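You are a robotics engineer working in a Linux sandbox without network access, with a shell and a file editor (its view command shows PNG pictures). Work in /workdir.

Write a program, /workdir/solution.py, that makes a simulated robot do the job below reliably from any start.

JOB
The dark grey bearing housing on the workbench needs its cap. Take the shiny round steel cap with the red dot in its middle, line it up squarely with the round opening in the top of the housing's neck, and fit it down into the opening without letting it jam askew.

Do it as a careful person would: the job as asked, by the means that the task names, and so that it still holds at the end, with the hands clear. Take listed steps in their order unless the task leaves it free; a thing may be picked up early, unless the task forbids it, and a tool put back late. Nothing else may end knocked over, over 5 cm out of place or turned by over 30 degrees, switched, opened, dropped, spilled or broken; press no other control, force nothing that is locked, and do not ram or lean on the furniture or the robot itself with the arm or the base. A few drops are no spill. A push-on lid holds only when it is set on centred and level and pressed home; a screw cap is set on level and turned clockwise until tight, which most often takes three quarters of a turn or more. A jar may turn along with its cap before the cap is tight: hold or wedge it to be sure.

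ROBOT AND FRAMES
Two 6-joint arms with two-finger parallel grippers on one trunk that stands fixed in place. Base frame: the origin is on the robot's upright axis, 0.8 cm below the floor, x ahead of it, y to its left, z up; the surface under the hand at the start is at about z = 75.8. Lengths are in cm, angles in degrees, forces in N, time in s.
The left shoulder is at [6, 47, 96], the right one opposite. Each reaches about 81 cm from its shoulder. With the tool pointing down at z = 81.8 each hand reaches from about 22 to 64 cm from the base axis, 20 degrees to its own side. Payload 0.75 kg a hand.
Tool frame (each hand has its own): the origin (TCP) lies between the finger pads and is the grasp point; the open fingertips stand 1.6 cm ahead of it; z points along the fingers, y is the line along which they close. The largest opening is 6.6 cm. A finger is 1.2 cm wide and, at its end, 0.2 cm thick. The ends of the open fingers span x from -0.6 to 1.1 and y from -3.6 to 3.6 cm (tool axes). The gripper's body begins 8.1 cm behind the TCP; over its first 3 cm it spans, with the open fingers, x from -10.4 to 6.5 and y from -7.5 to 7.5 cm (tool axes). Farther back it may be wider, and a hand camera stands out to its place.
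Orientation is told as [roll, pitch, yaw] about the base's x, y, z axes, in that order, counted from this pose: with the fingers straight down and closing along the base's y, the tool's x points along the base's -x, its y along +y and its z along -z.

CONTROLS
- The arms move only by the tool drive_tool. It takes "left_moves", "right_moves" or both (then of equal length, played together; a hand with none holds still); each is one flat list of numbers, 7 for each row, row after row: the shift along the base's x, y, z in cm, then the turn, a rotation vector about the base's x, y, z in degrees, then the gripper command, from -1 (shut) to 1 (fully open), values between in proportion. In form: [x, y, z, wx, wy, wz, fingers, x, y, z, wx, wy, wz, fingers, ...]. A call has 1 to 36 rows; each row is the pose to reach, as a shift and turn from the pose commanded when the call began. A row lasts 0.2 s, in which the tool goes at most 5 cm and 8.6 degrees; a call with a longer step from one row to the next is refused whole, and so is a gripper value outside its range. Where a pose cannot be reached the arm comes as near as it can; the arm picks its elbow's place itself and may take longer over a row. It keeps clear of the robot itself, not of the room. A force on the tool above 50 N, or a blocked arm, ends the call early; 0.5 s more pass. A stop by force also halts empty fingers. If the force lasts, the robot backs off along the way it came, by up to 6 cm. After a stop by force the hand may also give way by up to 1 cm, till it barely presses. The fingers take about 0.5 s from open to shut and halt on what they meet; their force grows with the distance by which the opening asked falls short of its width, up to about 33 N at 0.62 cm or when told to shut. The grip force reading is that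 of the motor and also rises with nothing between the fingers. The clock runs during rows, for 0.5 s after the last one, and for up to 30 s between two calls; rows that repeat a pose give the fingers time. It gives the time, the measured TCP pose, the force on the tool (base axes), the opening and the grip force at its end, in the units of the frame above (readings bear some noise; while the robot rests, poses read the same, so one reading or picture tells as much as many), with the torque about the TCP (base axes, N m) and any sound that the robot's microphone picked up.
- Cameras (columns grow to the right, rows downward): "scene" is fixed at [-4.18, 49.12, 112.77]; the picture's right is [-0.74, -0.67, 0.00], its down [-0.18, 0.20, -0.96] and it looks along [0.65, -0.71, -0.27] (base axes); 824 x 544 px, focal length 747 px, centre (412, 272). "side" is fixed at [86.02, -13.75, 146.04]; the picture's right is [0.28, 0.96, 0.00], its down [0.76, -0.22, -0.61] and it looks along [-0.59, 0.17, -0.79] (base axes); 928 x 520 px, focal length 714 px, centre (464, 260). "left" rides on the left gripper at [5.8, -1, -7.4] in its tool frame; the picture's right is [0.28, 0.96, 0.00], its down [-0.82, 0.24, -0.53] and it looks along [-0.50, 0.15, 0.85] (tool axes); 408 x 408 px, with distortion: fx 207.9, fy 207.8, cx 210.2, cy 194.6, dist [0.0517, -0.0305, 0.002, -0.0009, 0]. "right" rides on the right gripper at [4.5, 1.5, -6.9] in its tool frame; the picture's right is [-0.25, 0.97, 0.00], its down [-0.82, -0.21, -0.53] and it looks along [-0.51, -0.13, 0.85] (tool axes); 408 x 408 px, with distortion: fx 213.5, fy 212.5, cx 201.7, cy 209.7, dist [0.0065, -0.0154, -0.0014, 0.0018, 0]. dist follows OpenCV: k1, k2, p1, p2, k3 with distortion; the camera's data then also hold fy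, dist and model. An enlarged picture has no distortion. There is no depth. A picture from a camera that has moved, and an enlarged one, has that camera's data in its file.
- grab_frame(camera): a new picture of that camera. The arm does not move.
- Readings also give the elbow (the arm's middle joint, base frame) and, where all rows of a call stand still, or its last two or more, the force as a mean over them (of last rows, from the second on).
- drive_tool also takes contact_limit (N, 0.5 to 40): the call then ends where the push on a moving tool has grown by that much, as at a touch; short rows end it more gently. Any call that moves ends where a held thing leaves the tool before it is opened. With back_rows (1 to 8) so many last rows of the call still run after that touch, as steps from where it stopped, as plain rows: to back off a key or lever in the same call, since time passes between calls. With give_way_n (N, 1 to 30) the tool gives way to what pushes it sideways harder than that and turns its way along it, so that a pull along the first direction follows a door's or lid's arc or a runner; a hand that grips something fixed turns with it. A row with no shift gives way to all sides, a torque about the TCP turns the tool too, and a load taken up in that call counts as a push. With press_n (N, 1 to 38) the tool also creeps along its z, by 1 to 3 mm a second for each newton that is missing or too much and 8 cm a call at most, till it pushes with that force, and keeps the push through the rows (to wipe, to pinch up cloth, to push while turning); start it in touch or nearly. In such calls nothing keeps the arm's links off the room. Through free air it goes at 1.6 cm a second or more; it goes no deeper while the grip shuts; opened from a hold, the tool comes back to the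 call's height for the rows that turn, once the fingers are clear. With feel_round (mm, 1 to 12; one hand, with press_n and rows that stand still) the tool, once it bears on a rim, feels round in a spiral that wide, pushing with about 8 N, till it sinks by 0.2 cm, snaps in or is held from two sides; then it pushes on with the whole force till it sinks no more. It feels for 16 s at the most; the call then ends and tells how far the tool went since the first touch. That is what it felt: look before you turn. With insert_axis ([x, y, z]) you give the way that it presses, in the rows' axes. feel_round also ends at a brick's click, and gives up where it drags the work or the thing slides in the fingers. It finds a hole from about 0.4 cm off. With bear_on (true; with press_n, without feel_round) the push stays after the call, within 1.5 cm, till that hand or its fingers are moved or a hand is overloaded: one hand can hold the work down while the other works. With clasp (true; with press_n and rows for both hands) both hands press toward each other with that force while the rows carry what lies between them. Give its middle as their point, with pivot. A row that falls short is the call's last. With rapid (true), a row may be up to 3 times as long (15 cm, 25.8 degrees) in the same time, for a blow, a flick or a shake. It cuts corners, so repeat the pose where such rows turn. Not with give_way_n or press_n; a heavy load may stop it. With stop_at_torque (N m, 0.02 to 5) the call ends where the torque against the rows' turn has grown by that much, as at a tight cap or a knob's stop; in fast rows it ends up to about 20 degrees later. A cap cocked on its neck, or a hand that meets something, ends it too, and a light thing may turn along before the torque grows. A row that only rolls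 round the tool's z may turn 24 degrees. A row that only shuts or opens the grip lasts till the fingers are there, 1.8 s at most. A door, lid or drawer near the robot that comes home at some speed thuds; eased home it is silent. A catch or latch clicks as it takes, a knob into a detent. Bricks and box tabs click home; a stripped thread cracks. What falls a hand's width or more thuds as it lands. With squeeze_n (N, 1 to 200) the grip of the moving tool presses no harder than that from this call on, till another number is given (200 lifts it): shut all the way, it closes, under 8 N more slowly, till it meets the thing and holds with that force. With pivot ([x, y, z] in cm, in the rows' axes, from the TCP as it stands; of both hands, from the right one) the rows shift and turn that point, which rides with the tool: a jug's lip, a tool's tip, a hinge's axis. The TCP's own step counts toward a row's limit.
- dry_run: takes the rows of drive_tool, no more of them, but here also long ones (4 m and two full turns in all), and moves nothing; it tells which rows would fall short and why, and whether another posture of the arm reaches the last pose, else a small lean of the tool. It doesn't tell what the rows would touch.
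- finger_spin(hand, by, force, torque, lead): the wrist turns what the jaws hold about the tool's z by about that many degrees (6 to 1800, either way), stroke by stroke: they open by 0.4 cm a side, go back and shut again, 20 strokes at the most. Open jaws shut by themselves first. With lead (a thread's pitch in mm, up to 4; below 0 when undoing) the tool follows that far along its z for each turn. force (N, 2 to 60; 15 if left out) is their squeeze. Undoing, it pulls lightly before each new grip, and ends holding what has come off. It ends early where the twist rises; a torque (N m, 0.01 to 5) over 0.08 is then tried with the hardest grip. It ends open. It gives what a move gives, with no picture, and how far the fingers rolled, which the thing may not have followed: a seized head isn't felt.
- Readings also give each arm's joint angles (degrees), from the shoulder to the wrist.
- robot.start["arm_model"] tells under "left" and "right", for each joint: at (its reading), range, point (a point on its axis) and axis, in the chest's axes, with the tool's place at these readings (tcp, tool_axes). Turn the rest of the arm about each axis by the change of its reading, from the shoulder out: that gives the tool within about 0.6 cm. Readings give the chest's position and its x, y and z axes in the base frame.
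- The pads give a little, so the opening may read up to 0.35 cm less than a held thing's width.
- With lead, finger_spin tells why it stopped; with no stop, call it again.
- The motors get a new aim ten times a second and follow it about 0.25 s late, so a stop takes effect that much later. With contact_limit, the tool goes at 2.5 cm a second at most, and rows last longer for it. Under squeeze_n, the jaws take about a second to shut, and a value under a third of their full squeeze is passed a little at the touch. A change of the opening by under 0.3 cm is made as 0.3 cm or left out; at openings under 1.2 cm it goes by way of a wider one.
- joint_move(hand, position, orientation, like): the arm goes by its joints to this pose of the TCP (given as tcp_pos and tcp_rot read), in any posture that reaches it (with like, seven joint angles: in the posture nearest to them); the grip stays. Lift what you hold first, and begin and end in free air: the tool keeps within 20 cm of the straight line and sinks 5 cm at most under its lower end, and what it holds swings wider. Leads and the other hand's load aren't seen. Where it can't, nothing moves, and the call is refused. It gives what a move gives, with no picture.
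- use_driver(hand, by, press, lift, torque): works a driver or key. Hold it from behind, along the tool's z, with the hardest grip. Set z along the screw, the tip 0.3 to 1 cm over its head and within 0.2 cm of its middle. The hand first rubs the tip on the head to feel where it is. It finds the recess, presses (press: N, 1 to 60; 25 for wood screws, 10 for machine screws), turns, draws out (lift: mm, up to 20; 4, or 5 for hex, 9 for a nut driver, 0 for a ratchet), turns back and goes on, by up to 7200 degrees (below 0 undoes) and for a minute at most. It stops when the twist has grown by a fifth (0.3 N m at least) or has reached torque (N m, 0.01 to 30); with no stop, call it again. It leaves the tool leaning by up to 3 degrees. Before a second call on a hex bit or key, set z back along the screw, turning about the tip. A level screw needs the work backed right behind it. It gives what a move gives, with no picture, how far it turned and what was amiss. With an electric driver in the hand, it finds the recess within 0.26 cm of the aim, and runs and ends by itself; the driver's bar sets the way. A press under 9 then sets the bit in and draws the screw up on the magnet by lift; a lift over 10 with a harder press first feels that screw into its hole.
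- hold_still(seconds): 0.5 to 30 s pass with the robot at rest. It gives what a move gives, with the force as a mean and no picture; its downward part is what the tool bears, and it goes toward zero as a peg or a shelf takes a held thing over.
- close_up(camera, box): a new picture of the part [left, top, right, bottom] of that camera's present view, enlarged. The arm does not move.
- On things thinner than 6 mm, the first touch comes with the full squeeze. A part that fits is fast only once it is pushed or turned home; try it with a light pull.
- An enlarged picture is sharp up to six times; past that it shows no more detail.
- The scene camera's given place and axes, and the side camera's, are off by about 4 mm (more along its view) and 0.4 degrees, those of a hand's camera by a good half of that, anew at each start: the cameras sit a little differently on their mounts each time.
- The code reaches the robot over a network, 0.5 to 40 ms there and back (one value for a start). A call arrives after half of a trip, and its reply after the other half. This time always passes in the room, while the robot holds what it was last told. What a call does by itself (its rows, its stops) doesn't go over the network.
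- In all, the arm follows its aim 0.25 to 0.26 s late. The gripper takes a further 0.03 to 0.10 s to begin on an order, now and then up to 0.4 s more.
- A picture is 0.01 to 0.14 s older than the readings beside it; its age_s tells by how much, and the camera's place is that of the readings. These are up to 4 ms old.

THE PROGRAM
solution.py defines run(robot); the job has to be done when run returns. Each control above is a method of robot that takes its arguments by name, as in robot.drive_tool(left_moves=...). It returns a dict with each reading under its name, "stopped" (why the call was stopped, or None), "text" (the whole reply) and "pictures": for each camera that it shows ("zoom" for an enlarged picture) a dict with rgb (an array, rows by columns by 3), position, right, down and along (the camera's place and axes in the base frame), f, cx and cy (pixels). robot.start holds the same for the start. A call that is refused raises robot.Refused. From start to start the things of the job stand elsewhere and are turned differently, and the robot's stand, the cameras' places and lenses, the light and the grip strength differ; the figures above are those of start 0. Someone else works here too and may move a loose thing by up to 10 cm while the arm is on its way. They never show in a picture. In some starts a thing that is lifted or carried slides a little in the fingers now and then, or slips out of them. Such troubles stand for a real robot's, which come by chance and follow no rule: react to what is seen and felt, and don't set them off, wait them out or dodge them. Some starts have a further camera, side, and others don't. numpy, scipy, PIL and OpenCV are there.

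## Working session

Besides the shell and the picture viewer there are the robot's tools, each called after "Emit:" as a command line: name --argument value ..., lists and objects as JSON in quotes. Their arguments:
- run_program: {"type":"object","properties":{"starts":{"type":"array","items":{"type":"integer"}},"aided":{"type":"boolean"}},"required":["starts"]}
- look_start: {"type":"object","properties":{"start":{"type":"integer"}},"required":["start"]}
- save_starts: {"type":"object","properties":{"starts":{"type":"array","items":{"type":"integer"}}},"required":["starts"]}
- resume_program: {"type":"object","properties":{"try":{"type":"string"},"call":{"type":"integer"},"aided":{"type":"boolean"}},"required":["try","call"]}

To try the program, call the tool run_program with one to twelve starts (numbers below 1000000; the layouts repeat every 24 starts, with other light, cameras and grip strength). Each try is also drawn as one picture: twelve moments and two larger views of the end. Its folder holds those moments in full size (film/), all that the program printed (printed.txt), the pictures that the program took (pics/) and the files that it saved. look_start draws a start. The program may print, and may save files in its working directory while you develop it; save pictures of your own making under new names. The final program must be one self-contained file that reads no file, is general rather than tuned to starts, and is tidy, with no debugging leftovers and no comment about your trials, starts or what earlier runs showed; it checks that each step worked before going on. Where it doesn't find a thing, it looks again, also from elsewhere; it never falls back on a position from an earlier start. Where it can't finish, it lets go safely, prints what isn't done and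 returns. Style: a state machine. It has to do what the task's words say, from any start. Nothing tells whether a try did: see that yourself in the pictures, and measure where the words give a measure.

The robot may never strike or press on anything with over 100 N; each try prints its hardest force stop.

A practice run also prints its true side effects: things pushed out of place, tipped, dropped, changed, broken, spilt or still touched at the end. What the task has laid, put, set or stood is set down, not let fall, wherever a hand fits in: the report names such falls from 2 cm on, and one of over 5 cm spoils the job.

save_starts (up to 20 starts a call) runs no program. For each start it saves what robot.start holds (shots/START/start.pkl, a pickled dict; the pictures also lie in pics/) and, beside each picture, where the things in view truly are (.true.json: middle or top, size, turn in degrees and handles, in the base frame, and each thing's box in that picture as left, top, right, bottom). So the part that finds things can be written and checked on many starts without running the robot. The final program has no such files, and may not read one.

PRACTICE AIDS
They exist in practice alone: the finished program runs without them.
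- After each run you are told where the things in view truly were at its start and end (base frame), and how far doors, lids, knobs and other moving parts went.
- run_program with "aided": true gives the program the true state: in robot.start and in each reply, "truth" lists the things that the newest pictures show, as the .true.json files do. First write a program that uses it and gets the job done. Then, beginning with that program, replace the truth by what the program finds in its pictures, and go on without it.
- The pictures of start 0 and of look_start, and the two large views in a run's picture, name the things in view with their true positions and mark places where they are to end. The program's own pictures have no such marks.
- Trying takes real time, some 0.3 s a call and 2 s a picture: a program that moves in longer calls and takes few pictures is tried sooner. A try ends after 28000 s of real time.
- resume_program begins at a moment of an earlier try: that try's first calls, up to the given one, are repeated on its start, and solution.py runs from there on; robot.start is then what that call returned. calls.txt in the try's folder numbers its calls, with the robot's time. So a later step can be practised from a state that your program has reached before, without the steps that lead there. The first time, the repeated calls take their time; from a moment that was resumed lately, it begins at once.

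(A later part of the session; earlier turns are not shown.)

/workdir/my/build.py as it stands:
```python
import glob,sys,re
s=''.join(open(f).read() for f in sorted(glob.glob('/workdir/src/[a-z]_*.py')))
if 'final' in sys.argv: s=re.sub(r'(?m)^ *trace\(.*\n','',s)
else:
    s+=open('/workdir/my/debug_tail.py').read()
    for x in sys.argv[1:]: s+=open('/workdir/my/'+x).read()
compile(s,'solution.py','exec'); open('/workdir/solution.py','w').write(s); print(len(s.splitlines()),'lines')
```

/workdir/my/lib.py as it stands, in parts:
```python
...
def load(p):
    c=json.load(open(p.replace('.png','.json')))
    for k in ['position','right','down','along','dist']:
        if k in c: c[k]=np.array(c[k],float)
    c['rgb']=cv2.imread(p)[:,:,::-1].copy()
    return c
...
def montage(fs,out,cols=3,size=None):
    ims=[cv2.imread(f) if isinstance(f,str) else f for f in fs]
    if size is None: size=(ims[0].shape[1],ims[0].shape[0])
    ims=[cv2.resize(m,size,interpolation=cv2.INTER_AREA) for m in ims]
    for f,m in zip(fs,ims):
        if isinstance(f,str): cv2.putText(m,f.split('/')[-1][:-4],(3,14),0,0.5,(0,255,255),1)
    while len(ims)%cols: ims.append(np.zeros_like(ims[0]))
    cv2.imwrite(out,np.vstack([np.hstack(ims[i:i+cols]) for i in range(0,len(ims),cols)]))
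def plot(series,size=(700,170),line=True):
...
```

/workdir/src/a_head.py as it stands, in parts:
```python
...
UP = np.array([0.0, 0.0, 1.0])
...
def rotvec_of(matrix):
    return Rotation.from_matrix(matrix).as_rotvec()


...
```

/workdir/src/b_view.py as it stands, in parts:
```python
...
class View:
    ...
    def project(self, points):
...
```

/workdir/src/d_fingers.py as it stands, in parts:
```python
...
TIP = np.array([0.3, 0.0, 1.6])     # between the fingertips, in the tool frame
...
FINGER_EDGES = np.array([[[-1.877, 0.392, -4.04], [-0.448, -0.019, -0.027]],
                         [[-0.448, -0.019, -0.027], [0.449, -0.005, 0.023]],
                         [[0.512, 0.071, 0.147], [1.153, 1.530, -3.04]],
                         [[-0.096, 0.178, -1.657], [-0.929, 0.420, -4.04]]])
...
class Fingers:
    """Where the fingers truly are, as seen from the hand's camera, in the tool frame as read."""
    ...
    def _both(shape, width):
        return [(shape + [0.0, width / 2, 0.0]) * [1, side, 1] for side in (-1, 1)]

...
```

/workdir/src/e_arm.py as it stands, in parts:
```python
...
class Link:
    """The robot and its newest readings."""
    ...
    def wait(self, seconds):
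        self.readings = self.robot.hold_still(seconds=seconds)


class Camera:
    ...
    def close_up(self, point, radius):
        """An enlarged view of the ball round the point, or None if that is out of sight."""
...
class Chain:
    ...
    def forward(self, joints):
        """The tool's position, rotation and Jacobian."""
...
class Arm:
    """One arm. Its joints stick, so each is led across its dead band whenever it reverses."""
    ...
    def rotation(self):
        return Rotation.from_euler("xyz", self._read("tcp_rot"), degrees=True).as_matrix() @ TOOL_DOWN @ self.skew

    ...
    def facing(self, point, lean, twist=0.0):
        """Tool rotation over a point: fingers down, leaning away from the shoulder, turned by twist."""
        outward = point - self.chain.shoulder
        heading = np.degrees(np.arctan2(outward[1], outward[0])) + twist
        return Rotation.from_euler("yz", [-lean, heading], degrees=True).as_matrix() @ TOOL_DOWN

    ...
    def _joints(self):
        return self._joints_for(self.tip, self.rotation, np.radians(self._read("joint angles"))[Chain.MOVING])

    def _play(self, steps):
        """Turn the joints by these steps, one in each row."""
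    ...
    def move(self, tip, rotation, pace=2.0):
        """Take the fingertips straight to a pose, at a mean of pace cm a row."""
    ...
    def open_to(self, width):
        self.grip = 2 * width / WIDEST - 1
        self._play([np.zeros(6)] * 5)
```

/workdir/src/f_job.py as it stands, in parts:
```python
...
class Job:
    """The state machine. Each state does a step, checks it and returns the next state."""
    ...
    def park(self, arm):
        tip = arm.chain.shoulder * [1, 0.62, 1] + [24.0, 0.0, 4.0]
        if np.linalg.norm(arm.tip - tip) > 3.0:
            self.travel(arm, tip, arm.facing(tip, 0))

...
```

```bash
cd /workdir; awk '($1>62 && $1<112)' runs/013_start102/log.txt | grep -v -E "held|bore" | cut -c1-150 ; echo ...; awk '($1>470 && $1<486)' runs/013_start102/log.txt | cut -c1-150
```

```text
63.0 move right [ 30.   -29.15  99.98] [ 0.36 -0.46  0.91] [-0.45 -1.63 -1.31] 
63.0 STATE approach 
67.4 move left [35.88  0.59 85.63] [-0.29  0.69 -1.73] [ 1.51  0.97 -0.18] 
67.4 measure side housing P([48.24  8.93 82.11] [0.008 0.001 1.   ] s0.86) #22
67.4 measure left cap P([35.99  0.67 75.55] [0.035 0.031 0.999] s0.87) #23
67.4 map 0.07 -0.01 #24
67.4 grasp left (0 0) [0.08 0.04 1.57] 0.29 
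70.3 move left [36.34  0.97 78.56] [ 0.14 -0.13  0.17] [-0.65 -0.27 -0.03] 
70.3 measure left cap P([36.39  0.85 75.59] [0.001 0.    1.   ] s0.87) #25
72.2 move left [36.4   0.85 76.19] [-0.04  0.18 -0.02] [0.2  0.23 0.09] 
72.2 measure left cap P([36.42  0.86 75.61] [ 0.    -0.003  1.   ] s0.91) #26
73.3   nudge [-0.07  0.05 -0.04] [-0.1   0.02  0.07] [-8.6 13.1  4.3] 
73.3 measure left cap P([36.4   0.86 75.61] [0.001 0.    1.   ] s0.91) #27
73.3 miss [ 0.06 -0.01  0.03] -0.03 
73.3 STATE grasp 
75.3 shut 3.83 
76.9 move left [36.45  0.8  76.81] [-0.18  0.08 -0.27] [ 0.33  0.22 -0.1 ] 
76.9 STATE carry 
76.9 measure side housing P([48.24  8.93 82.11] [0.007 0.001 1.   ] s0.85) #29
79.7 move left [36.27  0.88 85.61] [-0.05 -0.09 -0.1 ] [ 0.2   0.25 -0.1 ] 
82.2 move left [48.    8.79 85.7 ] [0.13 0.19 0.17] [-0.03 -0.35  0.29] 
82.2 STATE insert 
82.2 INS off 0.59 gap 3.65 tilt 0.38 deepest -0.42 P([-0.08  0.27 -0.62] [-0.003  0.003 -1.   ] s0.89) 
85.8 move left [48.71  8.86 83.1 ] [-0.28 -0.26  0.04] [-0.17  0.3  -0.15] 
85.8 INS off 0.41 gap 0.95 tilt 0.41 deepest -0.42 P([-0.08  0.27 -0.62] [-0.002  0.005 -1.   ] s0.86) 
87.2   nudge [ 0.08 -0.04  0.02] [-0.2  -0.02 -0.04] [-11.9  10.1   1.7] 
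87.2 INS off 0.08 gap 0.61 tilt 0.03 deepest -0.41 P([-0.08  0.27 -0.62] [-0.003  0.004 -1.   ] s0.87) 
88.7   nudge [ 0.24 -0.07  0.31] [-0.3  -0.41 -0.44] [-0.2  0.   4.4] 
89.4   nudge [ 0.01  0.05 -0.21] [ 0.29  0.4  -0.54] [ 6.8 -4.4  5. ] 
90.1   nudge [-0.2   0.24 -0.2 ] [ 0.69  0.85 -0.54] [-23.4  21.5  -0.9] 
91.0   nudge [-0.09 -0.04 -0.05] [0.05 0.74 0.17] [-11.9   9.9   1.7] 
91.7   nudge [ 0.18 -0.09  0.08] [-0.12  0.09 -0.74] [-24.1  19.9  -1.8] 
92.4   nudge [-0.05  0.01  0.12] [ 0.12  0.82 -0.63] [-14.2  11.3  -1.5] 
92.4 INS off 0.06 gap 0.33 tilt 0.72 deepest -0.42 P([-0.08  0.27 -0.62] [-0.002  0.004 -1.   ] s0.82) 
93.9   nudge [ 0.1  -0.11  0.3 ] [-0.42  0.23 -0.23] [ 16.6 -15.2  12. ] 
94.6   nudge [ 0.08 -0.1   0.31] [-0.55  0.08 -0.53] [-15.3  12.3   3.2] 
94.6 INS off 0.11 gap 0.00 tilt 0.61 deepest -0.42 P([-0.08  0.27 -0.62] [-0.003  0.005 -1.   ] s0.84) 
96.0   nudge [ 0.05 -0.05 -0.22] [-0.15  0.07 -0.15] [ 14.4 -13.4   6.5] 
96.9   nudge [-0.14  0.11 -0.22] [ 0.25  0.52 -0.85] [-5.4  3.7  1.7] 
97.6   nudge [-0.21  0.22 -0.21] [0.51 0.82 0.05] [-12.7  10.7   1.4] 
98.4   nudge [ 0.08  0.04 -0.05] [0.18 0.31 0.35] [-20.7  17.6   0.9] 
99.2   nudge [-0.02 -0.06 -0.  ] [0.03 0.58 0.05] [-17.5  14.2  -0.5] 
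99.9   nudge [-0.04  0.04  0.01] [ 0.17  0.59 -0.05] [-21.2  18.   -2.1] 
99.9 INS off 0.05 gap 0.20 tilt 0.69 deepest -0.41 P([-0.08  0.27 -0.62] [-0.005  0.005 -1.   ] s0.85) 
101.3   nudge [ 0.18 -0.04  0.28] [-0.24  0.07 -0.38] [ 17.1 -15.3  11.7] 
102.0   nudge [ 0.18 -0.03  0.29] [-0.37 -0.08 -0.28] [ 11.4 -10.2  11. ] 
102.0 INS off 0.11 gap -0.01 tilt 0.26 deepest -0.42 P([-0.08  0.27 -0.62] [-0.004  0.004 -1.   ] s0.84) 
103.5   nudge [ 0.1   0.02 -0.19] [-0.31 -0.11 -0.29] [ 7.  -5.4  6.5] 
104.2   nudge [-0.18  0.08 -0.17] [-0.14  0.68 -0.19] [-11.7  10.3   2.1] 
104.9   nudge [-0.26  0.16 -0.15] [0.12 0.97 0.31] [-13.3  11.5   0.4] 
105.7   nudge [-0.06  0.02 -0.16] [-0.27  0.38 -0.09] [-18.5  16.3  -0.4] 
106.5   nudge [ 0.1  -0.14  0.07] [-0.6   0.01  0.21] [-23.5  20.4  -0.5] 
107.2   nudge [0.04 0.01 0.05] [-0.12  0.25  0.01] [-13.   11.9  -0.2] 
107.2 INS off 0.06 gap 0.24 tilt 0.26 deepest -0.42 P([-0.08  0.27 -0.62] [-0.001  0.003 -1.   ] s0.85) 
108.7   nudge [0.05 0.03 0.3 ] [-0.47 -0.16  0.14] [ 20.1 -15.7  11.1] 
109.4   nudge [0.07 0.03 0.31] [-0.75 -0.18  0.54] [ 18.4 -14.1  12.3] 
109.4 INS off 0.05 gap 0.00 tilt 0.77 deepest -0.42 P([-0.08  0.27 -0.62] [-0.004  0.006 -1.   ] s0.85) 
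110.8   nudge [ 0.12 -0.1   0.33] [-1.33 -0.48  0.7 ] [ 16.8 -12.9  15. ] 
111.6   nudge [ 0.12 -0.1   0.33] [-1.39 -0.56  0.7 ] [11.4 -8.6 15.9] 
111.6 INS off 0.05 gap 0.01 tilt 1.58 deepest -0.42 P([-0.08  0.27 -0.62] [-0.001  0.004 -1.   ] s0.83) 
...
472.9 move left [36.56  0.7  78.66] [0.26 0.08 0.21] [-0.11 -0.27 -0.46] 
472.9 measure left cap P([36.65  0.7  75.68] [-0.002 -0.002  1.   ] s0.88) #200
474.7 move left [36.65  0.69 76.28] [ 0.    0.07 -0.11] [ 0.17  0.12 -0.13] 
474.7 measure left cap P([36.68  0.68 75.68] [-0.    -0.002  1.   ] s0.92) #201
475.8   nudge [0.01 0.03 0.32] [-0.1   0.02  0.45] [ 1.8 -3.2  9.5] 
476.5   nudge [0.03 0.02 0.31] [-0.13 -0.12  0.56] [ 5.7 -7.8 14.9] 
477.2   nudge [0.03 0.02 0.31] [-0.46 -0.34  0.56] [ 3.3 -4.4 19.5] 
478.0   nudge [0.04 0.03 0.3 ] [-0.96 -0.67  0.66] [ 1.8 -2.6 20.6] 
478.7   nudge [0.01 0.03 0.32] [-0.54 -0.39  0.06] [-16.5  25.7  19.2] 
479.5   nudge [0.03 0.01 0.3 ] [-0.68 -0.37  0.35] [ 1.3  3.1 27.8] 
480.2   nudge [0.04 0.01 0.31] [-1.32 -0.68  0.64] [-2.2  4.7 31.1] 
481.1   nudge [0.02 0.01 0.31] [-0.54 -0.04  0.33] [-20.   32.5  28.8] 
481.1 measure left cap P([36.7   0.65 75.68] [ 0.001 -0.002  1.   ] s0.92) #202
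481.1 miss [-0.01  0.01 -0.31] 0.31 
482.1   nudge [0.02 0.02 0.3 ] [-0.63 -0.11  0.22] [-3.1  7.5 39. ] 
482.9   nudge [0.03 0.02 0.29] [-0.8  -0.22  0.22] [-4.6 10.3 42.5] 
483.6   nudge [0.03 0.02 0.29] [-1.07 -0.52  0.33] [-4.9 11.4 45.3] 
484.5 INTERRUPTED stopped in row 1 (left hand): the force on the tool passed its limit at 61 N (the readings are from after the stop); the commanded p
484.5 STATE recover 
```

```bash
cd /workdir; grep -h "grasp [lr]" runs/013*/log.txt | awk '{print $3,$6,$7,$8,$9,$10}' | uniq | tr '\n' ';'; ls runs/013_start102/pics | head -30 | tr '\n' ' '; grep "bore" runs/013_start102/log.txt | sed -n '6,7p'
```

```text
left [-0.23 0.25 2.05] 0.87 ;left [0.1 0.29 1.62] 0.78 ;right [ 0.39 -0.13 1.79] 0.87;left [0.08 0.3 1.65] 0.91 ;right [0.38 0.15 1.36] 0.78 ;right [0.38 0.16 1.36] 0.80 ;left [0.08 0.04 1.57] 0.29 ;left [0.26 0.51 1.2 ] 0.32;left [0.26 0.51 1.2 ] 0.33;left [0.2 0.03 1.73] 0.82 ;right [ 0.23 -0.03 1.39] 0.85;left [0.32 0.06 1.25] 0.91 ;right [ 0.32 -0.03 1.53] 0.87;left [0.68 0.18 1.24] 0.91 ;left [0.67 0.18 1.27] 0.91 ;left [0.35 0.04 1.56] 0.76 ;right [0.02 0.05 1.74] 0.88 ;left [ 0.4 -0.16 1.42] 0.90;right [ 0.68 -0.26 1.75] 0.77;left [ 0.3 -0.03 1.97] 0.92;right [ 0.1 -0.02 1.61] 0.84;left [0.27 0.09 1.66] 0.86 ;right [ 0.12 -0.04 2.1 ];right [ 0.04 -0.14 1.92] 0.75;left [ 0.26 -0.07 1.73] 0.92;000_left.json 000_left.png 000_right.json 000_right.png 000_scene.json 000_scene.png 000_side.json 000_side.png 001_side.json 001_side.png 002_zoom.json 002_zoom.png 003_side.json 003_side.png 004_zoom.json 004_zoom.png 008_zoom.json 008_zoom.png 009_right.json 009_right.png 011_zoom.json 011_zoom.png 012_zoom.json 012_zoom.png 013_right.json 013_right.png 016_zoom.json 016_zoom.png 019_side.json 019_side.png 94.6 bore P([48.98  9.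   81.61] [ 0.001 -0.     1.   ] s0.72) #42
99.9 bore P([48.97  9.05 81.6 ] [ 0.002 -0.001  1.   ] s0.73) #44
```

Emit:
save_starts --starts '[101,102,103,105,106,107,108,110]'

```text
shots/101: start.pkl, pics/000_scene.true.json, pics/000_right.true.json, pics/000_left.true.json, pics/000_side.true.json
shots/102: start.pkl, pics/000_scene.true.json, pics/000_right.true.json, pics/000_left.true.json, pics/000_side.true.json
shots/103: start.pkl, 
shots/105: start.pkl, pics/000_scene.true.json, pics/000_right.true.json, pics/000_left.true.json, pics/000_side.true.json
shots/106: start.pkl, pics/000_scene.true.json, pics/000_right.true.json, pics/000_left.true.json, pics/000_side.true.json
shots/107: start.pkl, pics/000_scene.true.json, pics/000_right.true.json, pics/000_left.true.json, pics/000_side.true.json
shots/108: start.pkl, pics/000_scene.true.json, pics/000_right.true.json, pics/000_left.true.json, pics/000_side.true.json
shots/110: start.pkl, pics/000_scene.true.json, pics/000_right.true.json, pics/000_left.true.json, pics/000_side.true.json
```

```bash
cd /workdir; cat my/S.py; cat > my/t1.py <<'E'
from S import *
import pickle,sys
class R: pass
ims=[]
for n in (102,103,101):
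    r=R(); r.start=pickle.load(open(f'/workdir/shots/{n}/start.pkl','rb'))
    a=Arm(Link(r),'left'); v=a.camera.whole
    print(n,a.fingers.tip,a.fingers.support,a.camera.mount_place,a.camera.mount_axes[2],a.width, v.focal)
    im=cv2.resize(np.uint8(255*(v.rgb/255)**.7)[...,::-1],None,fx=1.4,fy=1.4)
    for e in np.concatenate(Fingers._both(FINGER_EDGES,a.width)):
        for tip,c in ((a.fingers.tip,(0,255,0)),(TIP,(0,0,255))):
            for p in (v.project((np.linspace(*e,18)+tip)@a.rotation.T+a.position)+.5)*1.4: cv2.circle(im,tuple(int(x) for x in p),1,c,-1)
    ims.append(im)
montage(ims,'/workdir/my/a.jpg',3)
E
cd my; python3 t1.py
```

```text
import glob as _g
exec(''.join(open(f).read() for f in sorted(_g.glob('/workdir/src/[a-z]_*.py'))))
from lib import load,montage,plot
import pickle,json,glob,time,sys
np.set_printoptions(precision=2,suppress=True,linewidth=200)
def draw(v,items,k=1.5,hidden=nothing_hidden):
    m=cv2.resize((255*(v.rgb[...,::-1]/255)**.7).astype(np.uint8),None,fx=k,fy=k,interpolation=cv2.INTER_CUBIC)
    for part,pose in items:
        P=part.edges(pose,v.eye)[0]
        for p in v.project(P[~hidden(P)]):
            cv2.circle(m,tuple(int(x) for x in ((p+.5)*k-.5)*16),12,(0,255,0),-1,cv2.LINE_AA,4)
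    return m
def trace(*a,**k): pass
102 [0.08 0.04 1.57] 0.2877188719572834 [ 4.9  -0.68 -7.05] [-0.52  0.17  0.83] 6.6 [202.3 202.6]
103 [0.19 0.03 1.75] 0.7946529334116671 [ 5.22 -1.43 -6.92] [-0.53  0.12  0.84] 6.6 [208.1 208.3]
101 [0.08 0.3  1.66] 0.7804656756728039 [ 5.19 -0.81 -7.23] [-0.61  0.21  0.76] 6.61 [238.6 238.5]
```

View /workdir/my/a.jpg

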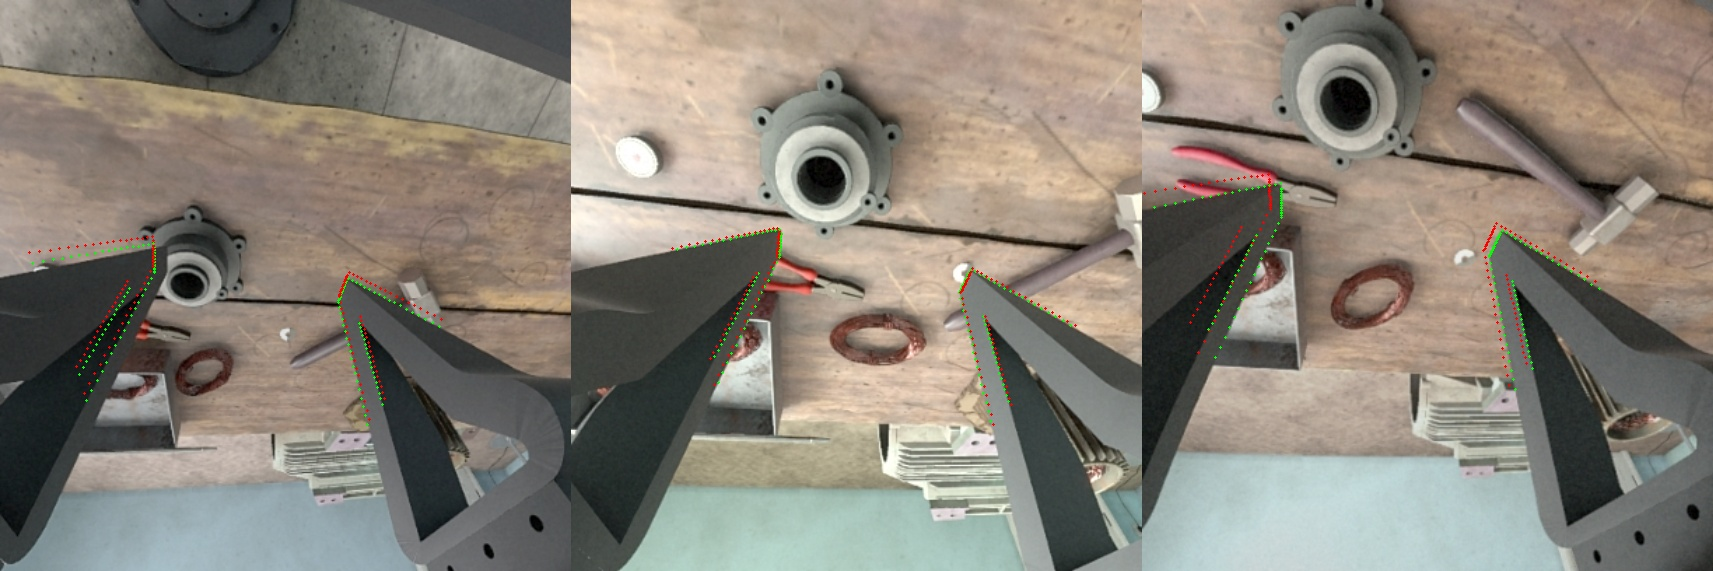

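```bash
cd /workdir; cat > my/held.py <<'E'
import sys,re,glob,numpy as np
np.set_printoptions(precision=2,suppress=True)
for f in sorted(glob.glob('/workdir/runs/%s*/log.txt'%sys.argv[1])):
    print(f.split('/')[-2]); last=None; st=''
    for l in open(f):
        w=l.split()
        if len(w)<2: continue
        if w[1]=='STATE':
            st=w[2]
            if st=='grasp': last=None
        if w[1]=='miss': miss=w[-1]
        if w[1]=='grasp': g=' '.join(w[2:5])
        if w[1]=='held':
            m=re.findall(r'P\(\[(.*?)\] \[(.*?)\] s(.*?)\)',l)[1]; p=np.array(m[0].split(),float); a=np.array(m[1].split(),float)
            c=np.append(p,np.degrees(np.arctan2(-a[0],-a[2])))
            if last is None: print('  ',w[0],g,'miss',miss,c,m[2])
            elif np.abs(c-last)[:3].max()>0.08 or abs(c-last)[3]>2.5: print('     ',w[0],st,c-last,m[2])
            last=c
E
python3 my/held.py 013
```

```text
013_start100
   20.6 left (9 0) miss -0.01 [-0.17  0.01 -0.7  10.25] 0.88
013_start101
   24.3 left (18 0) miss -0.06 [-0.39  0.01 -0.55 18.42] 0.86
      69.3 insert [-0.05  0.    0.01 10.03] 0.74
   111.2 right (0 -45) miss 0.09 [-0.09  0.   -0.67 -0.29] 0.89
   144.2 left (0 0) miss 0.06 [-0.18  0.   -0.79  0.23] 0.91
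013_start102
   41.3 right (30 30) miss -0.02 [-0.11 -0.01 -0.38 30.54] 0.84
   76.9 left (0 0) miss -0.03 [-0.08  0.27 -0.61  0.  ] 0.89
013_start103
   32.3 left (6 15) miss -0.05 [-0.1   0.01 -0.82  6.61] 0.89
   60.4 left (6 15) miss 0.03 [-0.23  0.01 -0.49  6.03] 0.89
013_start104
   37.3 right (0 -30) miss 0.00 [-0.07 -0.01 -0.62  0.8 ] 0.90
   70.6 left (0 0) miss 0.05 [-0.07  0.   -0.58  0.97] 0.91
013_start105
   23.4 right (0 0) miss 0.04 [-0.04  0.   -0.64  0.29] 0.92
   57.9 left (3 0) miss 0.06 [ 0.    0.01 -0.49  2.58] 0.85
      93.7 insert [  0.1   -0.02  -0.04 -13.55] 0.73
   138.6 left (3 0) miss 0.11 [-0.11  0.01 -0.53  2.92] 0.88
013_start106
   18.9 left (3 15) miss 0.06 [-0.15  0.01 -0.83  3.5 ] 0.86
   45.1 left (3 15) miss 0.03 [-0.12  0.01 -0.57  3.33] 0.87
      57.8 insert [-0.06  0.    0.    7.22] 0.83
      63.6 carry [ 0.1   0.   -0.01 -0.64] 0.84
013_start107
   41.2 left (12 0) miss -0.06 [-0.12  0.01 -0.72 12.65] 0.87
   62.9 left (15 -15) miss -0.04 [-0.06  0.   -0.43 15.54] 0.85
013_start108
   39.9 right (0 0) miss -0.04 [-0.23  0.   -0.85  0.46] 0.90
   77.8 left (0 0) miss 0.02 [ 0.04  0.   -0.56  0.06] 0.90
      96.0 insert [ 0.06  0.   -0.02 -9.2 ] 0.75
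      117.8 insert [  0.09  -0.01  -0.05 -10.89] 0.78
   148.7 left (0 0) miss 0.10 [ 0.02  0.   -0.19  0.4 ] 0.87
   172.8 left (0 0) miss -0.04 [ 0.12  0.   -0.6   0.23] 0.89
013_start109
   44.5 left (0 -60) miss 0.00 [ 0.05  0.   -0.51  0.11] 0.89
   73.3 left (0 -45) miss 0.02 [-0.01  0.   -0.41  0.69] 0.91
      88.8 insert [-0.04  0.    0.25  0.11] 0.83
013_start110
   30.0 right (18 15) miss -0.04 [-0.21 -0.03 -0.6  18.31] 0.87
      50.5 insert [0.11 0.   0.09 0.18] 0.81
013_start111
   23.2 right (0 0) miss 0.02 [-0.05 -0.   -0.68  0.17] 0.86
   56.0 left (0 0) miss -0.03 [-0.01  0.   -0.68  1.26] 0.90
```

```bash
cd /workdir; head -c 600 runs/013_start102/pics/012_zoom.json; echo; sed -n 20,23p runs/013_start102/calls.txt | cut -c1-200; cat > my/x_drift.py <<'E'


def run(robot):
    job = Job(robot); arm = job.arms[0]; job.park(job.arms[1])
    rng = np.random.default_rng(1); rec = []
    z = robot.close_up(camera="left", box=[100, 100, 150, 150]); print(list(z))
    def raw(aims):
        origin, turned, _ = arm.chain.forward(arm.aim); rows = []
        for a in aims:
            p, r, _ = arm.chain.forward(a); rows += [*(p - origin), *np.degrees(rotvec_of(r @ turned.T)), arm.grip]
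        arm.link.readings = robot.drive_tool(left_moves=[float(v) for v in rows]); arm.aim = aims[-1]
    def note(kind, step, fn):
        q, t = arm._joints(), arm.tip; fn(); rec.append((kind, np.degrees(step), np.degrees(arm._joints() - q), arm.tip - t))
    def relax():
        w = arm.DEAD_BAND / 2; raw([arm.aim + w - arm.wind]); arm.wind = w
    Z = np.zeros(6)
    for k in range(12):
        p = np.array([rng.uniform(36, 48), rng.uniform(6, 14), 90.0]); R = arm.facing(p, 0)
        arm.move(p + 3 * UP, R); arm.move(p, R, pace=1.0)
        m = k % 2
        if m: note("relax", Z, relax)
        note("wait%d" % m, Z, lambda: arm.link.wait(1.0))
        note("shut%d" % m, Z, lambda: arm.open_to(4.0))
        note("open%d" % m, Z, lambda: arm.open_to(6.0))
        for j in (0, 3, 4, 0, 3, 4, 1, 1, 1):
            s = Z.copy(); s[j] = np.radians(rng.uniform(0.05, 0.3) * rng.choice([-1, 1]) * (2 if j > 1 else 1))
            if j == 1: s[1] = -abs(s[1]) * np.sign(arm.chain.forward(arm.aim)[2][2, 1])
            note("j%d_%d" % (j, m), s, lambda: arm._play([s]))
            if m: note("relax", Z, relax)
            note("after%d_%d" % (j, m), Z, lambda: arm._play([Z] * 3))
    pickle.dump(rec, open("rec.pkl", "wb")); print(arm.chain.forward(arm.aim)[2])
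E
python3 my/build.py x_drift.py
```

```text
{"position": [48.52, -13.86, 93.38], "right": [-0.4484, 0.8929, 0.0398], "down": [0.6751, 0.3092, 0.6698], "along": [0.5858, 0.3272, -0.7414], "f": 626.7, "cx": 236.4, "cy": 504.4, "age_s": 0.034}
20 20.7 s close_up
21 22.2 s drive_tool
22 25.4 s drive_tool
23 25.4 s close_up
1181 lines
```

Emit:
run_program --starts '[103,108]' --aided true

```text
start 103: the program ran to its end; ended at 348 s after 338 calls; force stops 0; side effects: none; picture: runs/015_start103/film.png
truly, at the start (base frame, cm): 
truly, at the end (base frame, cm): 
['stopped', 'text', '8.10 times; it has an f, cx and cy of its own', 'truth', 'pictures']
[[-36.24  -2.74 -18.24 -14.21 -13.66   0.  ]
 [-34.     2.92  19.45 -13.33  14.57   0.01]
 [ -0.   -49.7  -29.16  -0.01   0.09   0.  ]
 [  0.     0.73   0.73  -0.67   0.73   0.  ]
 [  0.     0.68   0.68   0.71   0.68  -0.  ]
 [ -1.     0.     0.     0.22   0.     1.  ]]

start 108: the program ran to its end; ended at 356 s after 338 calls; force stops 0; side effects: none; picture: runs/015_start108/film.png
truly, at the start (base frame, cm): steel cap middle [50.1, -7.3, 75.4], turned 88.0 degrees; bearing housing bore top [48.0, 12.9, 76.4], turned 84.0 degrees; bearing housing middle [48.0, 12.9, 78.4], turned 84.0 degrees; combination pliers middle [60.1, 7.9, 75.5], turned 57.0 degrees; combination pliers handle middle [61.6, 7.0, 75.5], turned to 0.0 degrees (shut 0.0, open 32.0); bent washer's raised half middle [70.0, 26.8, 75.0], turned to 0.0 degrees (shut 0.0, open 30.0); bent washer middle [70.2, 28.2, 75.0], turned 80.0 degrees; long screwdriver middle [53.1, -36.4, 75.8], turned 97.0 degrees
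truly, at the end (base frame, cm): steel cap middle [50.1, -7.3, 75.4], turned 88.0 degrees; bearing housing middle [48.0, 12.9, 78.4], turned 84.0 degrees; combination pliers middle [60.1, 7.9, 75.5], turned 57.0 degrees; combination pliers handle middle [61.6, 7.0, 75.5], turned to 0.0 degrees (shut 0.0, open 32.0); bent washer's raised half middle [70.0, 26.8, 75.0], turned to 0.0 degrees (shut 0.0, open 30.0); long screwdriver middle [53.1, -36.4, 75.8], turned 97.0 degrees; tied copper hank middle [72.4, -3.3, 76.3], turned 95.0 degrees; bent washer middle [70.2, 28.2, 75.0], turned 80.0 degrees; tied copper hank middle [78.7, 15.9, 75.9], turned 160.0 degrees
truly, parts that move: combination pliers handle turns from 0 (shut) to 32 (open) degrees: 0 at the start, 0 to 0 on the way, 0 at the end; bent washer's raised half turns from 0 (shut) to 30 (open) degrees: 0 at the start, 0 to 0 on the way, 0 at the end
['stopped', 'text', '8.26 times; it has an f, cx and cy of its own', 'truth', 'pictures']
[[-36.43  -2.53 -17.94 -14.31 -13.6    0.  ]
 [-33.97   2.71  19.28 -13.31  14.62   0.01]
 [ -0.   -49.81 -29.24  -0.04   0.08   0.  ]
 [  0.     0.73   0.73  -0.67   0.73   0.  ]
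 [  0.     0.68   0.68   0.72   0.68  -0.  ]
 [ -1.     0.    -0.     0.21   0.     1.  ]]
```

```bash
cd /workdir; cat > my/t2.py <<'E'
from S import *
ims=[]
for f in sorted(glob.glob('/workdir/runs/%s*/rec.pkl'%sys.argv[1])):
    rec=pickle.load(open(f,'rb')); print(f)
    for k in sorted({r[0] for r in rec}):
        R=[r for r in rec if r[0]==k]
        e=np.array([r[2]-r[1] for r in R]); t=np.array([r[3] for r in R])
        print('%-9s'%k,len(R),'joint rms',np.sqrt((e**2).mean(0)),'tip rms',np.sqrt((t**2).mean(0)), 'max %.2f'%np.abs(t).max())
    for j in (0,3,4,1):
        ims.append(plot([(np.array([r[1][j] for r in rec if r[0]=='j%d_%d'%(j,m)]),np.array([r[2][j] for r in rec if r[0]=='j%d_%d'%(j,m)])) for m in (0,1)],(330,220),False))
montage(ims,'/workdir/my/a.jpg',4)
E
cd my; python3 t2.py 015
```

```text
/workdir/runs/015_start103/rec.pkl
after0_0  12 joint rms [0.02 0.   0.02 0.   0.01 0.02] tip rms [0.02 0.01 0.  ] max 0.05
after0_1  12 joint rms [0.   0.   0.   0.   0.01 0.  ] tip rms [0. 0. 0.] max 0.01
after1_0  18 joint rms [0.01 0.07 0.04 0.02 0.09 0.01] tip rms [0.02 0.03 0.05] max 0.21
after1_1  18 joint rms [0.01 0.02 0.07 0.   0.09 0.01] tip rms [0.01 0.01 0.02] max 0.10
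after3_0  12 joint rms [0.02 0.02 0.07 0.06 0.02 0.03] tip rms [0.01 0.02 0.02] max 0.06
after3_1  12 joint rms [0. 0. 0. 0. 0. 0.] tip rms [0. 0. 0.] max 0.01
after4_0  12 joint rms [0.02 0.01 0.09 0.07 0.1  0.06] tip rms [0.03 0.02 0.05] max 0.15
after4_1  12 joint rms [0.   0.02 0.04 0.   0.07 0.  ] tip rms [0.01 0.01 0.  ] max 0.03
j0_0      12 joint rms [0.09 0.06 0.24 0.   0.14 0.09] tip rms [0.12 0.06 0.12] max 0.35
j0_1      12 joint rms [0.09 0.04 0.19 0.04 0.14 0.14] tip rms [0.1  0.09 0.09] max 0.31
j1_0      18 joint rms [0.02 0.15 0.14 0.05 0.17 0.03] tip rms [0.05 0.05 0.18] max 0.44
j1_1      18 joint rms [0.03 0.13 0.2  0.04 0.24 0.05] tip rms [0.04 0.05 0.2 ] max 0.55
j3_0      12 joint rms [0.07 0.11 0.21 0.2  0.31 0.12] tip rms [0.16 0.15 0.06] max 0.27
j3_1      12 joint rms [0.03 0.03 0.05 0.15 0.06 0.09] tip rms [0.11 0.07 0.02] max 0.19
j4_0      12 joint rms [0.04 0.07 0.08 0.14 0.22 0.08] tip rms [0.08 0.08 0.03] max 0.14
j4_1      12 joint rms [0.02 0.04 0.16 0.09 0.31 0.02] tip rms [0.1  0.12 0.06] max 0.27
open0     6 joint rms [0.05 0.04 0.16 0.12 0.15 0.08] tip rms [0.03 0.02 0.07] max 0.15
open1     6 joint rms [0.01 0.02 0.04 0.06 0.17 0.04] tip rms [0.04 0.05 0.02] max 0.09
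relax     60 joint rms [0.02 0.05 0.14 0.03 0.18 0.03] tip rms [0.02 0.03 0.05] max 0.32
shut0     6 joint rms [0.02 0.05 0.17 0.12 0.19 0.11] tip rms [0.04 0.03 0.12] max 0.21
shut1     6 joint rms [0.04 0.06 0.04 0.16 0.15 0.06] tip rms [0.07 0.03 0.04] max 0.15
wait0     6 joint rms [0.   0.01 0.02 0.   0.02 0.  ] tip rms [0.   0.   0.01] max 0.01
wait1     6 joint rms [0.01 0.03 0.11 0.   0.12 0.01] tip rms [0.01 0.01 0.04] max 0.09
/workdir/runs/015_start108/rec.pkl
after0_0  12 joint rms [0.03 0.03 0.06 0.   0.06 0.04] tip rms [0.02 0.02 0.02] max 0.05
after0_1  12 joint rms [0.   0.01 0.01 0.   0.01 0.  ] tip rms [0. 0. 0.] max 0.01
after1_0  18 joint rms [0.   0.03 0.04 0.   0.05 0.  ] tip rms [0.01 0.01 0.02] max 0.09
after1_1  18 joint rms [0.01 0.02 0.04 0.   0.09 0.01] tip rms [0.01 0.02 0.01] max 0.04
after3_0  12 joint rms [0.03 0.01 0.01 0.06 0.01 0.06] tip rms [0.01 0.01 0.  ] max 0.04
after3_1  12 joint rms [0.   0.01 0.01 0.   0.   0.  ] tip rms [0. 0. 0.] max 0.01
after4_0  12 joint rms [0.01 0.04 0.08 0.   0.13 0.01] tip rms [0.03 0.03 0.02] max 0.08
after4_1  12 joint rms [0.   0.02 0.04 0.   0.05 0.  ] tip rms [0. 0. 0.] max 0.01
j0_0      12 joint rms [0.1  0.06 0.09 0.   0.14 0.1 ] tip rms [0.1  0.08 0.04] max 0.20
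j0_1      12 joint rms [0.13 0.03 0.06 0.   0.08 0.07] tip rms [0.07 0.05 0.01] max 0.18
j1_0      18 joint rms [0.01 0.22 0.14 0.09 0.17 0.03] tip rms [0.06 0.05 0.19] max 0.48
j1_1      18 joint rms [0.02 0.16 0.18 0.   0.2  0.02] tip rms [0.05 0.05 0.18] max 0.50
j3_0      12 joint rms [0.06 0.04 0.09 0.16 0.12 0.07] tip rms [0.14 0.13 0.02] max 0.26
j3_1      12 joint rms [0.03 0.03 0.11 0.16 0.13 0.06] tip rms [0.11 0.1  0.05] max 0.17
j4_0      12 joint rms [0.03 0.13 0.23 0.18 0.23 0.08] tip rms [0.14 0.1  0.08] max 0.25
j4_1      12 joint rms [0.04 0.04 0.11 0.16 0.23 0.09] tip rms [0.08 0.1  0.04] max 0.16
open0     6 joint rms [0.02 0.05 0.13 0.04 0.06 0.04] tip rms [0.04 0.03 0.06] max 0.14
open1     6 joint rms [0.02 0.05 0.09 0.04 0.12 0.02] tip rms [0.06 0.03 0.  ] max 0.12
relax     60 joint rms [0.02 0.04 0.1  0.05 0.13 0.05] tip rms [0.04 0.04 0.05] max 0.21
shut0     6 joint rms [0.04 0.04 0.08 0.04 0.05 0.25] tip rms [0.01 0.04 0.07] max 0.15
shut1     6 joint rms [0.02 0.04 0.08 0.04 0.12 0.02] tip rms [0.03 0.03 0.04] max 0.09
wait0     6 joint rms [0.   0.01 0.02 0.   0.01 0.  ] tip rms [0. 0. 0.] max 0.01
wait1     6 joint rms [0.   0.01 0.03 0.   0.03 0.  ] tip rms [0.   0.01 0.01] max 0.03
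```

View /workdir/my/a.jpg

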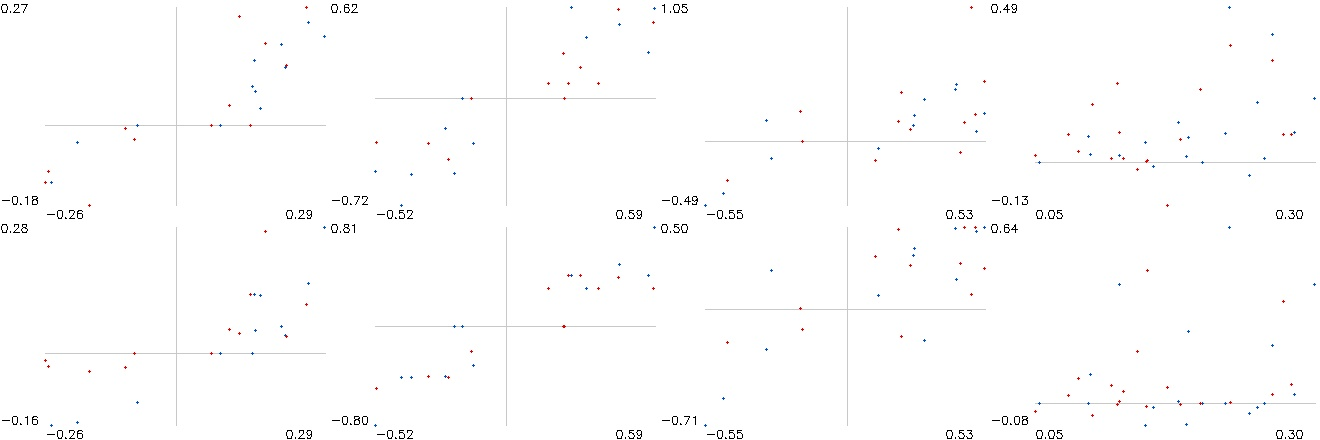

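```bash
cd /workdir; s(){ echo $1; awk -v a=$2 -v b=$3 '($1>a && $1<b)' runs/013_start$1/log.txt | grep -v -E "held|bore" | cut -c1-120; }; s 105 84 94; s 106 53 58; s 108 92 96.1;  s 108 113 135; s 108 147 153; s 109 40 53
```

```text
105
84.5   nudge [-0.29  0.06 -0.2 ] [ 0.15 -0.1   0.37] [-9.2 11.2  0.3] 
85.3   nudge [-0.01 -0.04  0.11] [-0.11 -0.72 -1.32] [-19.4  22.5  -1. ] 
85.3 INS off 0.04 gap 0.30 tilt 0.29 deepest -0.53 P([ 0.03  0.02 -0.51] [-0.005  0.005 -1.   ] s0.78) 
86.8   nudge [ 0.12 -0.26  0.23] [-0.62 -0.87 -0.42] [ 8.8 -9.6  7.9] 
87.6   nudge [-0.03 -0.1   0.22] [-0.17 -0.47  0.28] [ 7.5 -6.5  6. ] 
87.6 INS off 0.15 gap -0.03 tilt 1.26 deepest -0.53 P([ 0.03  0.01 -0.51] [ 0.005  0.004 -1.   ] s0.79) 
89.1   nudge [-0.04  0.1  -0.23] [-0.07 -0.81  0.08] [-16.5  19.5  -1.9] 
89.9   nudge [-0.03  0.13 -0.2 ] [ 0.08 -0.96  1.48] [-14.8  17.1  -1.6] 
90.7   nudge [-0.13 -0.11  0.14] [-0.41 -0.58 -0.22] [-13.9  15.8  -1. ] 
91.4   nudge [0.03 0.   0.01] [-0.34 -0.51 -1.22] [-22.1  25.   -1.8] 
91.4 INS off 0.02 gap 0.21 tilt 0.65 deepest -0.52 P([ 0.04  0.01 -0.52] [ 0.006  0.005 -1.   ] s0.80) 
92.9   nudge [ 0.14 -0.1   0.24] [-0.72 -0.86 -0.64] [  9.5 -10.2   9.8] 
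93.7   nudge [-0.09  0.05 -0.27] [-0.48 -0.53  1.06] [-0.9 -0.2  2.6] 
93.7 INS off 0.12 gap -0.51 tilt 14.35 deepest -0.39 P([ 0.14 -0.01 -0.56] [ 0.24  -0.034 -0.97 ] s0.73) 
93.7 INTERRUPTED row 1 steps farther than a row can; nothing moved 
93.7 STATE recover 
106
54.6 move left [41.3  22.7  84.03] [-0.17  0.01 -0.17] [ 0.07  0.02 -0.28] 
54.6 INS off 0.10 gap 0.71 tilt 0.15 deepest -0.42 P([-0.11  0.01 -0.58] [-0.063  0.008 -0.998] s0.82) 
56.1   nudge [0.03 0.04 0.1 ] [-0.09  0.01 -0.12] [ 2.  -2.3  6.6] 
56.1 INS off 0.05 gap 0.34 tilt 0.19 deepest -0.42 P([-0.11  0.01 -0.58] [-0.065  0.007 -0.998] s0.80) 
57.8   nudge [-0.02  0.06 -0.03] [-0.02  0.73 -0.01] [-0.9  0.8  6.1] 
57.8 INS off 0.13 gap -0.31 tilt 8.19 deepest -0.35 P([-0.17  0.01 -0.58] [-0.19   0.003 -0.982] s0.83) 
57.8 INTERRUPTED row 1 steps farther than a row can; nothing moved 
57.8 STATE recover 
108
92.2   nudge [-0.1   0.02 -0.06] [-0.17  0.57 -0.22] [ 0.5 -2.5  1.3] 
93.1   nudge [-0.13  0.1  -0.12] [-0.05  0.72 -0.12] [0.1 0.  2.5] 
93.8   nudge [ 0.04  0.04 -0.02] [-0.22  0.35 -0.32] [-16.6  14.   -1.2] 
93.8 INS off 0.06 gap 0.14 tilt 0.55 deepest -0.46 P([ 0.04  0.   -0.56] [-0.012  0.01  -1.   ] s0.83) 
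95.3   nudge [ 0.1  -0.03  0.13] [-0.18  0.22 -0.04] [ 9.4 -7.5  5.7] 
96.0   nudge [ 0.06 -0.01  0.02] [-0.18  0.22  0.26] [ 9.5 -8.1  5.7] 
96.0 INS off 0.18 gap -0.26 tilt 9.04 deepest -0.47 P([ 0.1   0.   -0.58] [ 0.148  0.011 -0.989] s0.75) 
96.0 INTERRUPTED row 1 steps farther than a row can; nothing moved 
96.0 STATE recover 
108
113.2   nudge [ 0.03 -0.04 -0.18] [ 0.43 -0.1  -1.28] [ 2.7 -0.2  2.9] 
114.1   nudge [-0.14  0.09 -0.18] [ 0.8   0.5  -2.07] [-14.7  13.4  -0.1] 
114.8   nudge [-0.01 -0.02  0.24] [ 0.54  0.33 -2.35] [-23.5  19.5  -1.2] 
115.6   nudge [ 0.   -0.01  0.14] [ 0.54  0.33 -2.35] [-21.3  17.9   1.1] 
115.6 INS off 0.03 gap 0.29 tilt 0.27 deepest -0.43 P([ 0.11  0.01 -0.59] [ 0.17   0.02  -0.985] s0.79) 
117.0   nudge [ 0.01 -0.04 -0.16] [-0.17 -0.13 -1.11] [ 15.6 -12.6   8.8] 
117.8   nudge [ 0.01 -0.04 -0.16] [-0.17 -0.13 -1.01] [ 7.8 -5.8  5.1] 
117.8 INS off 0.18 gap -0.39 tilt 11.13 deepest -0.32 P([ 0.2   0.   -0.64] [ 0.353  0.002 -0.935] s0.78) 
117.8 INTERRUPTED row 1 steps farther than a row can; nothing moved 
117.8 STATE recover 
120.1 move left [47.97 12.92 83.83] [-0.08  0.11 -0.07] [0.4  0.32 0.18] 
120.1 STATE carry 
120.1 measure side housing P([50.98 12.65 83.68] [-0.077 -0.014  0.997] s0.15) #55
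120.1 measure scene housing P([48.7  12.49 82.21] [-0.004 -0.     1.   ] s0.84) #56
120.1 STATE set_down 
122.7 move left [47.89 13.03 85.71] [-0.01 -0.02  0.13] [-0.06 -0.08  0.1 ] 
125.5 move left [35.83  0.78 85.71] [-2.72  4.2   0.16] [-0.51  0.25  0.32] 
128.2 STATE recover 
129.9 move left [33.63  4.14 79.89] [-0.07  0.1  -0.48] [ 0.72  0.35 -0.04] 
129.9 STATE look_for_cap 
133.4 move left [33.64  4.14 85.71] [-0.15  0.28 -0.23] [ 0.24  0.37 -0.13] 
134.9 STATE survey 
134.9 measure side housing P([47.77 12.98 82.42] [0.003 0.    1.   ] s0.78) #57
134.9 measure side cap P([33.65  3.63 76.37] [0.001 0.    1.   ] s0.87) #58
134.9 STATE plan 
134.9 plan (0 inf) (0 3) 
134.9 STATE approach 
108
147.2 shut 3.83 
148.7 move left [34.04  3.53 76.9 ] [-0.1   0.03 -0.19] [ 0.08  0.05 -0.  ] 
148.7 STATE carry 
148.7 measure side housing P([47.77 12.98 82.42] [0.004 0.    1.   ] s0.79) #66
152.0 STATE recover 
109
40.1   nudge [-0.06  0.01 -0.25] [-0.44 -0.58 -0.93] [ 3.4 -4.9  4.1] 
40.8   nudge [-0.12 -0.01  0.02] [-0.31 -0.31 -0.73] [-13.4  20.2   3.1] 
40.8 measure left cap P([38.73  0.18 75.8 ] [ 0.001 -0.     1.   ] s0.92) #17
40.8 miss [-0.04 -0.12 -0.  ] 0.00 
40.8 STATE grasp 
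42.9 shut 3.85 
44.5 move left [38.67  0.07 77.05] [-0.16  0.12 -0.56] [ 0.52  0.64 -0.19] 
44.5 STATE carry 
44.5 measure side housing P([45.08 10.35 82.58] [-0.001  0.006  1.   ] s0.79) #19
47.5 STATE recover 
49.1 move left [38.72 -0.12 87.35] [ 0.03 -0.03 -0.1 ] [0.27 0.1  0.1 ] 
49.1 STATE look_for_cap 
52.6 STATE survey 
52.6 measure side housing P([45.08 10.35 82.59] [-0.001  0.006  1.   ] s0.80) #20
52.6 measure side cap P([38.88  0.5  76.51] [-0.003  0.004  1.   ] s0.90) #21
52.6 STATE plan 
52.6 plan (0 36) (0 3) 
52.6 STATE approach 
```

```bash
cd /workdir/my; cat > t3.py <<'E'
from S import *
for f in sorted(glob.glob('/workdir/runs/%s*/rec.pkl'%sys.argv[1])):
    rec=pickle.load(open(f,'rb')); o=np.array([.68,-.73,0]); t=np.array([.73,.68,0])
    for k in ('j1_0','j1_1','j0_1','j3_1','j4_1'):
        print(k,' '.join('(%d %d %d)'%tuple(np.round(100*np.array([r[3]@o,r[3]@t,r[3][2]]))) for r in rec if r[0]==k))
E
python3 t3.py 015
```

```text
j1_0 (8 5 -3) (-3 -2 -18) (1 -2 -2) (0 0 0) (-16 1 -36) (0 -2 -7) (7 1 0) (0 0 0) (0 0 -3) (-12 3 -7) (-2 1 -10) (0 0 -2) (-14 2 -3) (-1 -2 -7) (-10 2 -44) (-3 0 -32) (5 0 0) (-2 -7 -27)
j1_1 (3 -4 -7) (1 -1 -4) (5 1 -9) (-2 0 -27) (-4 1 -10) (4 1 -27) (4 2 -2) (-12 0 -55) (4 3 0) (-9 0 -22) (-14 2 -29) (-1 0 -2) (8 0 -1) (-1 -1 -23) (-2 2 -12) (4 -8 -21) (3 0 -6) (-5 4 -8)
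j0_1 (-2 1 -1) (-2 15 3) (-1 -22 2) (12 10 31) (-1 -13 -1) (-5 15 -1) (0 0 0) (0 3 1) (5 -4 0) (-4 -21 0) (-3 0 0) (6 -16 -1)
j3_1 (2 13 -2) (-8 -19 -2) (1 -24 -1) (-1 1 0) (-1 -15 -3) (7 14 1) (0 0 0) (4 12 4) (-1 0 -1) (0 -9 1) (0 -8 0) (0 -6 0)
j4_1 (-5 0 0) (18 -2 3) (-9 10 0) (-19 8 -2) (-8 0 1) (7 0 16) (-10 -6 -1) (-2 1 -3) (-7 1 0) (0 0 0) (-9 0 -11) (-38 -1 3)
j1_0 (7 2 -4) (-1 -1 0) (-10 -2 -34) (0 0 0) (-5 1 -16) (0 0 -1) (6 0 -4) (0 0 0) (0 0 0) (0 0 0) (-18 2 -32) (0 0 0) (-11 -1 -13) (-1 1 -13) (-12 0 -48) (-10 -14 -8) (-1 -1 -11) (0 1 -36)
j1_1 (10 -3 -3) (12 0 0) (8 0 1) (-9 0 -50) (-2 1 -30) (7 1 16) (1 4 0) (8 0 0) (10 1 -5) (-7 3 -21) (0 -3 -6) (6 0 -14) (-1 1 -35) (4 -1 1) (8 0 -2) (-5 -2 3) (2 1 -5) (3 0 -4)
j0_1 (0 3 0) (1 4 0) (-2 -11 1) (0 3 0) (-1 -4 0) (-1 1 1) (0 0 0) (0 0 0) (-1 -4 0) (-2 -4 0) (0 -11 3) (-1 -23 -1)
j3_1 (0 18 -1) (-1 -18 3) (1 -20 17) (0 9 0) (1 -4 1) (-4 21 3) (0 0 0) (2 17 -1) (-4 -10 3) (4 -12 0) (-2 -14 0) (0 -16 -1)
j4_1 (-4 0 1) (8 4 0) (-11 0 9) (-14 0 2) (-1 -4 -8) (1 -8 0) (-20 1 1) (-18 0 -5) (-17 2 -1) (2 0 0) (-10 12 0) (-5 0 0)
```

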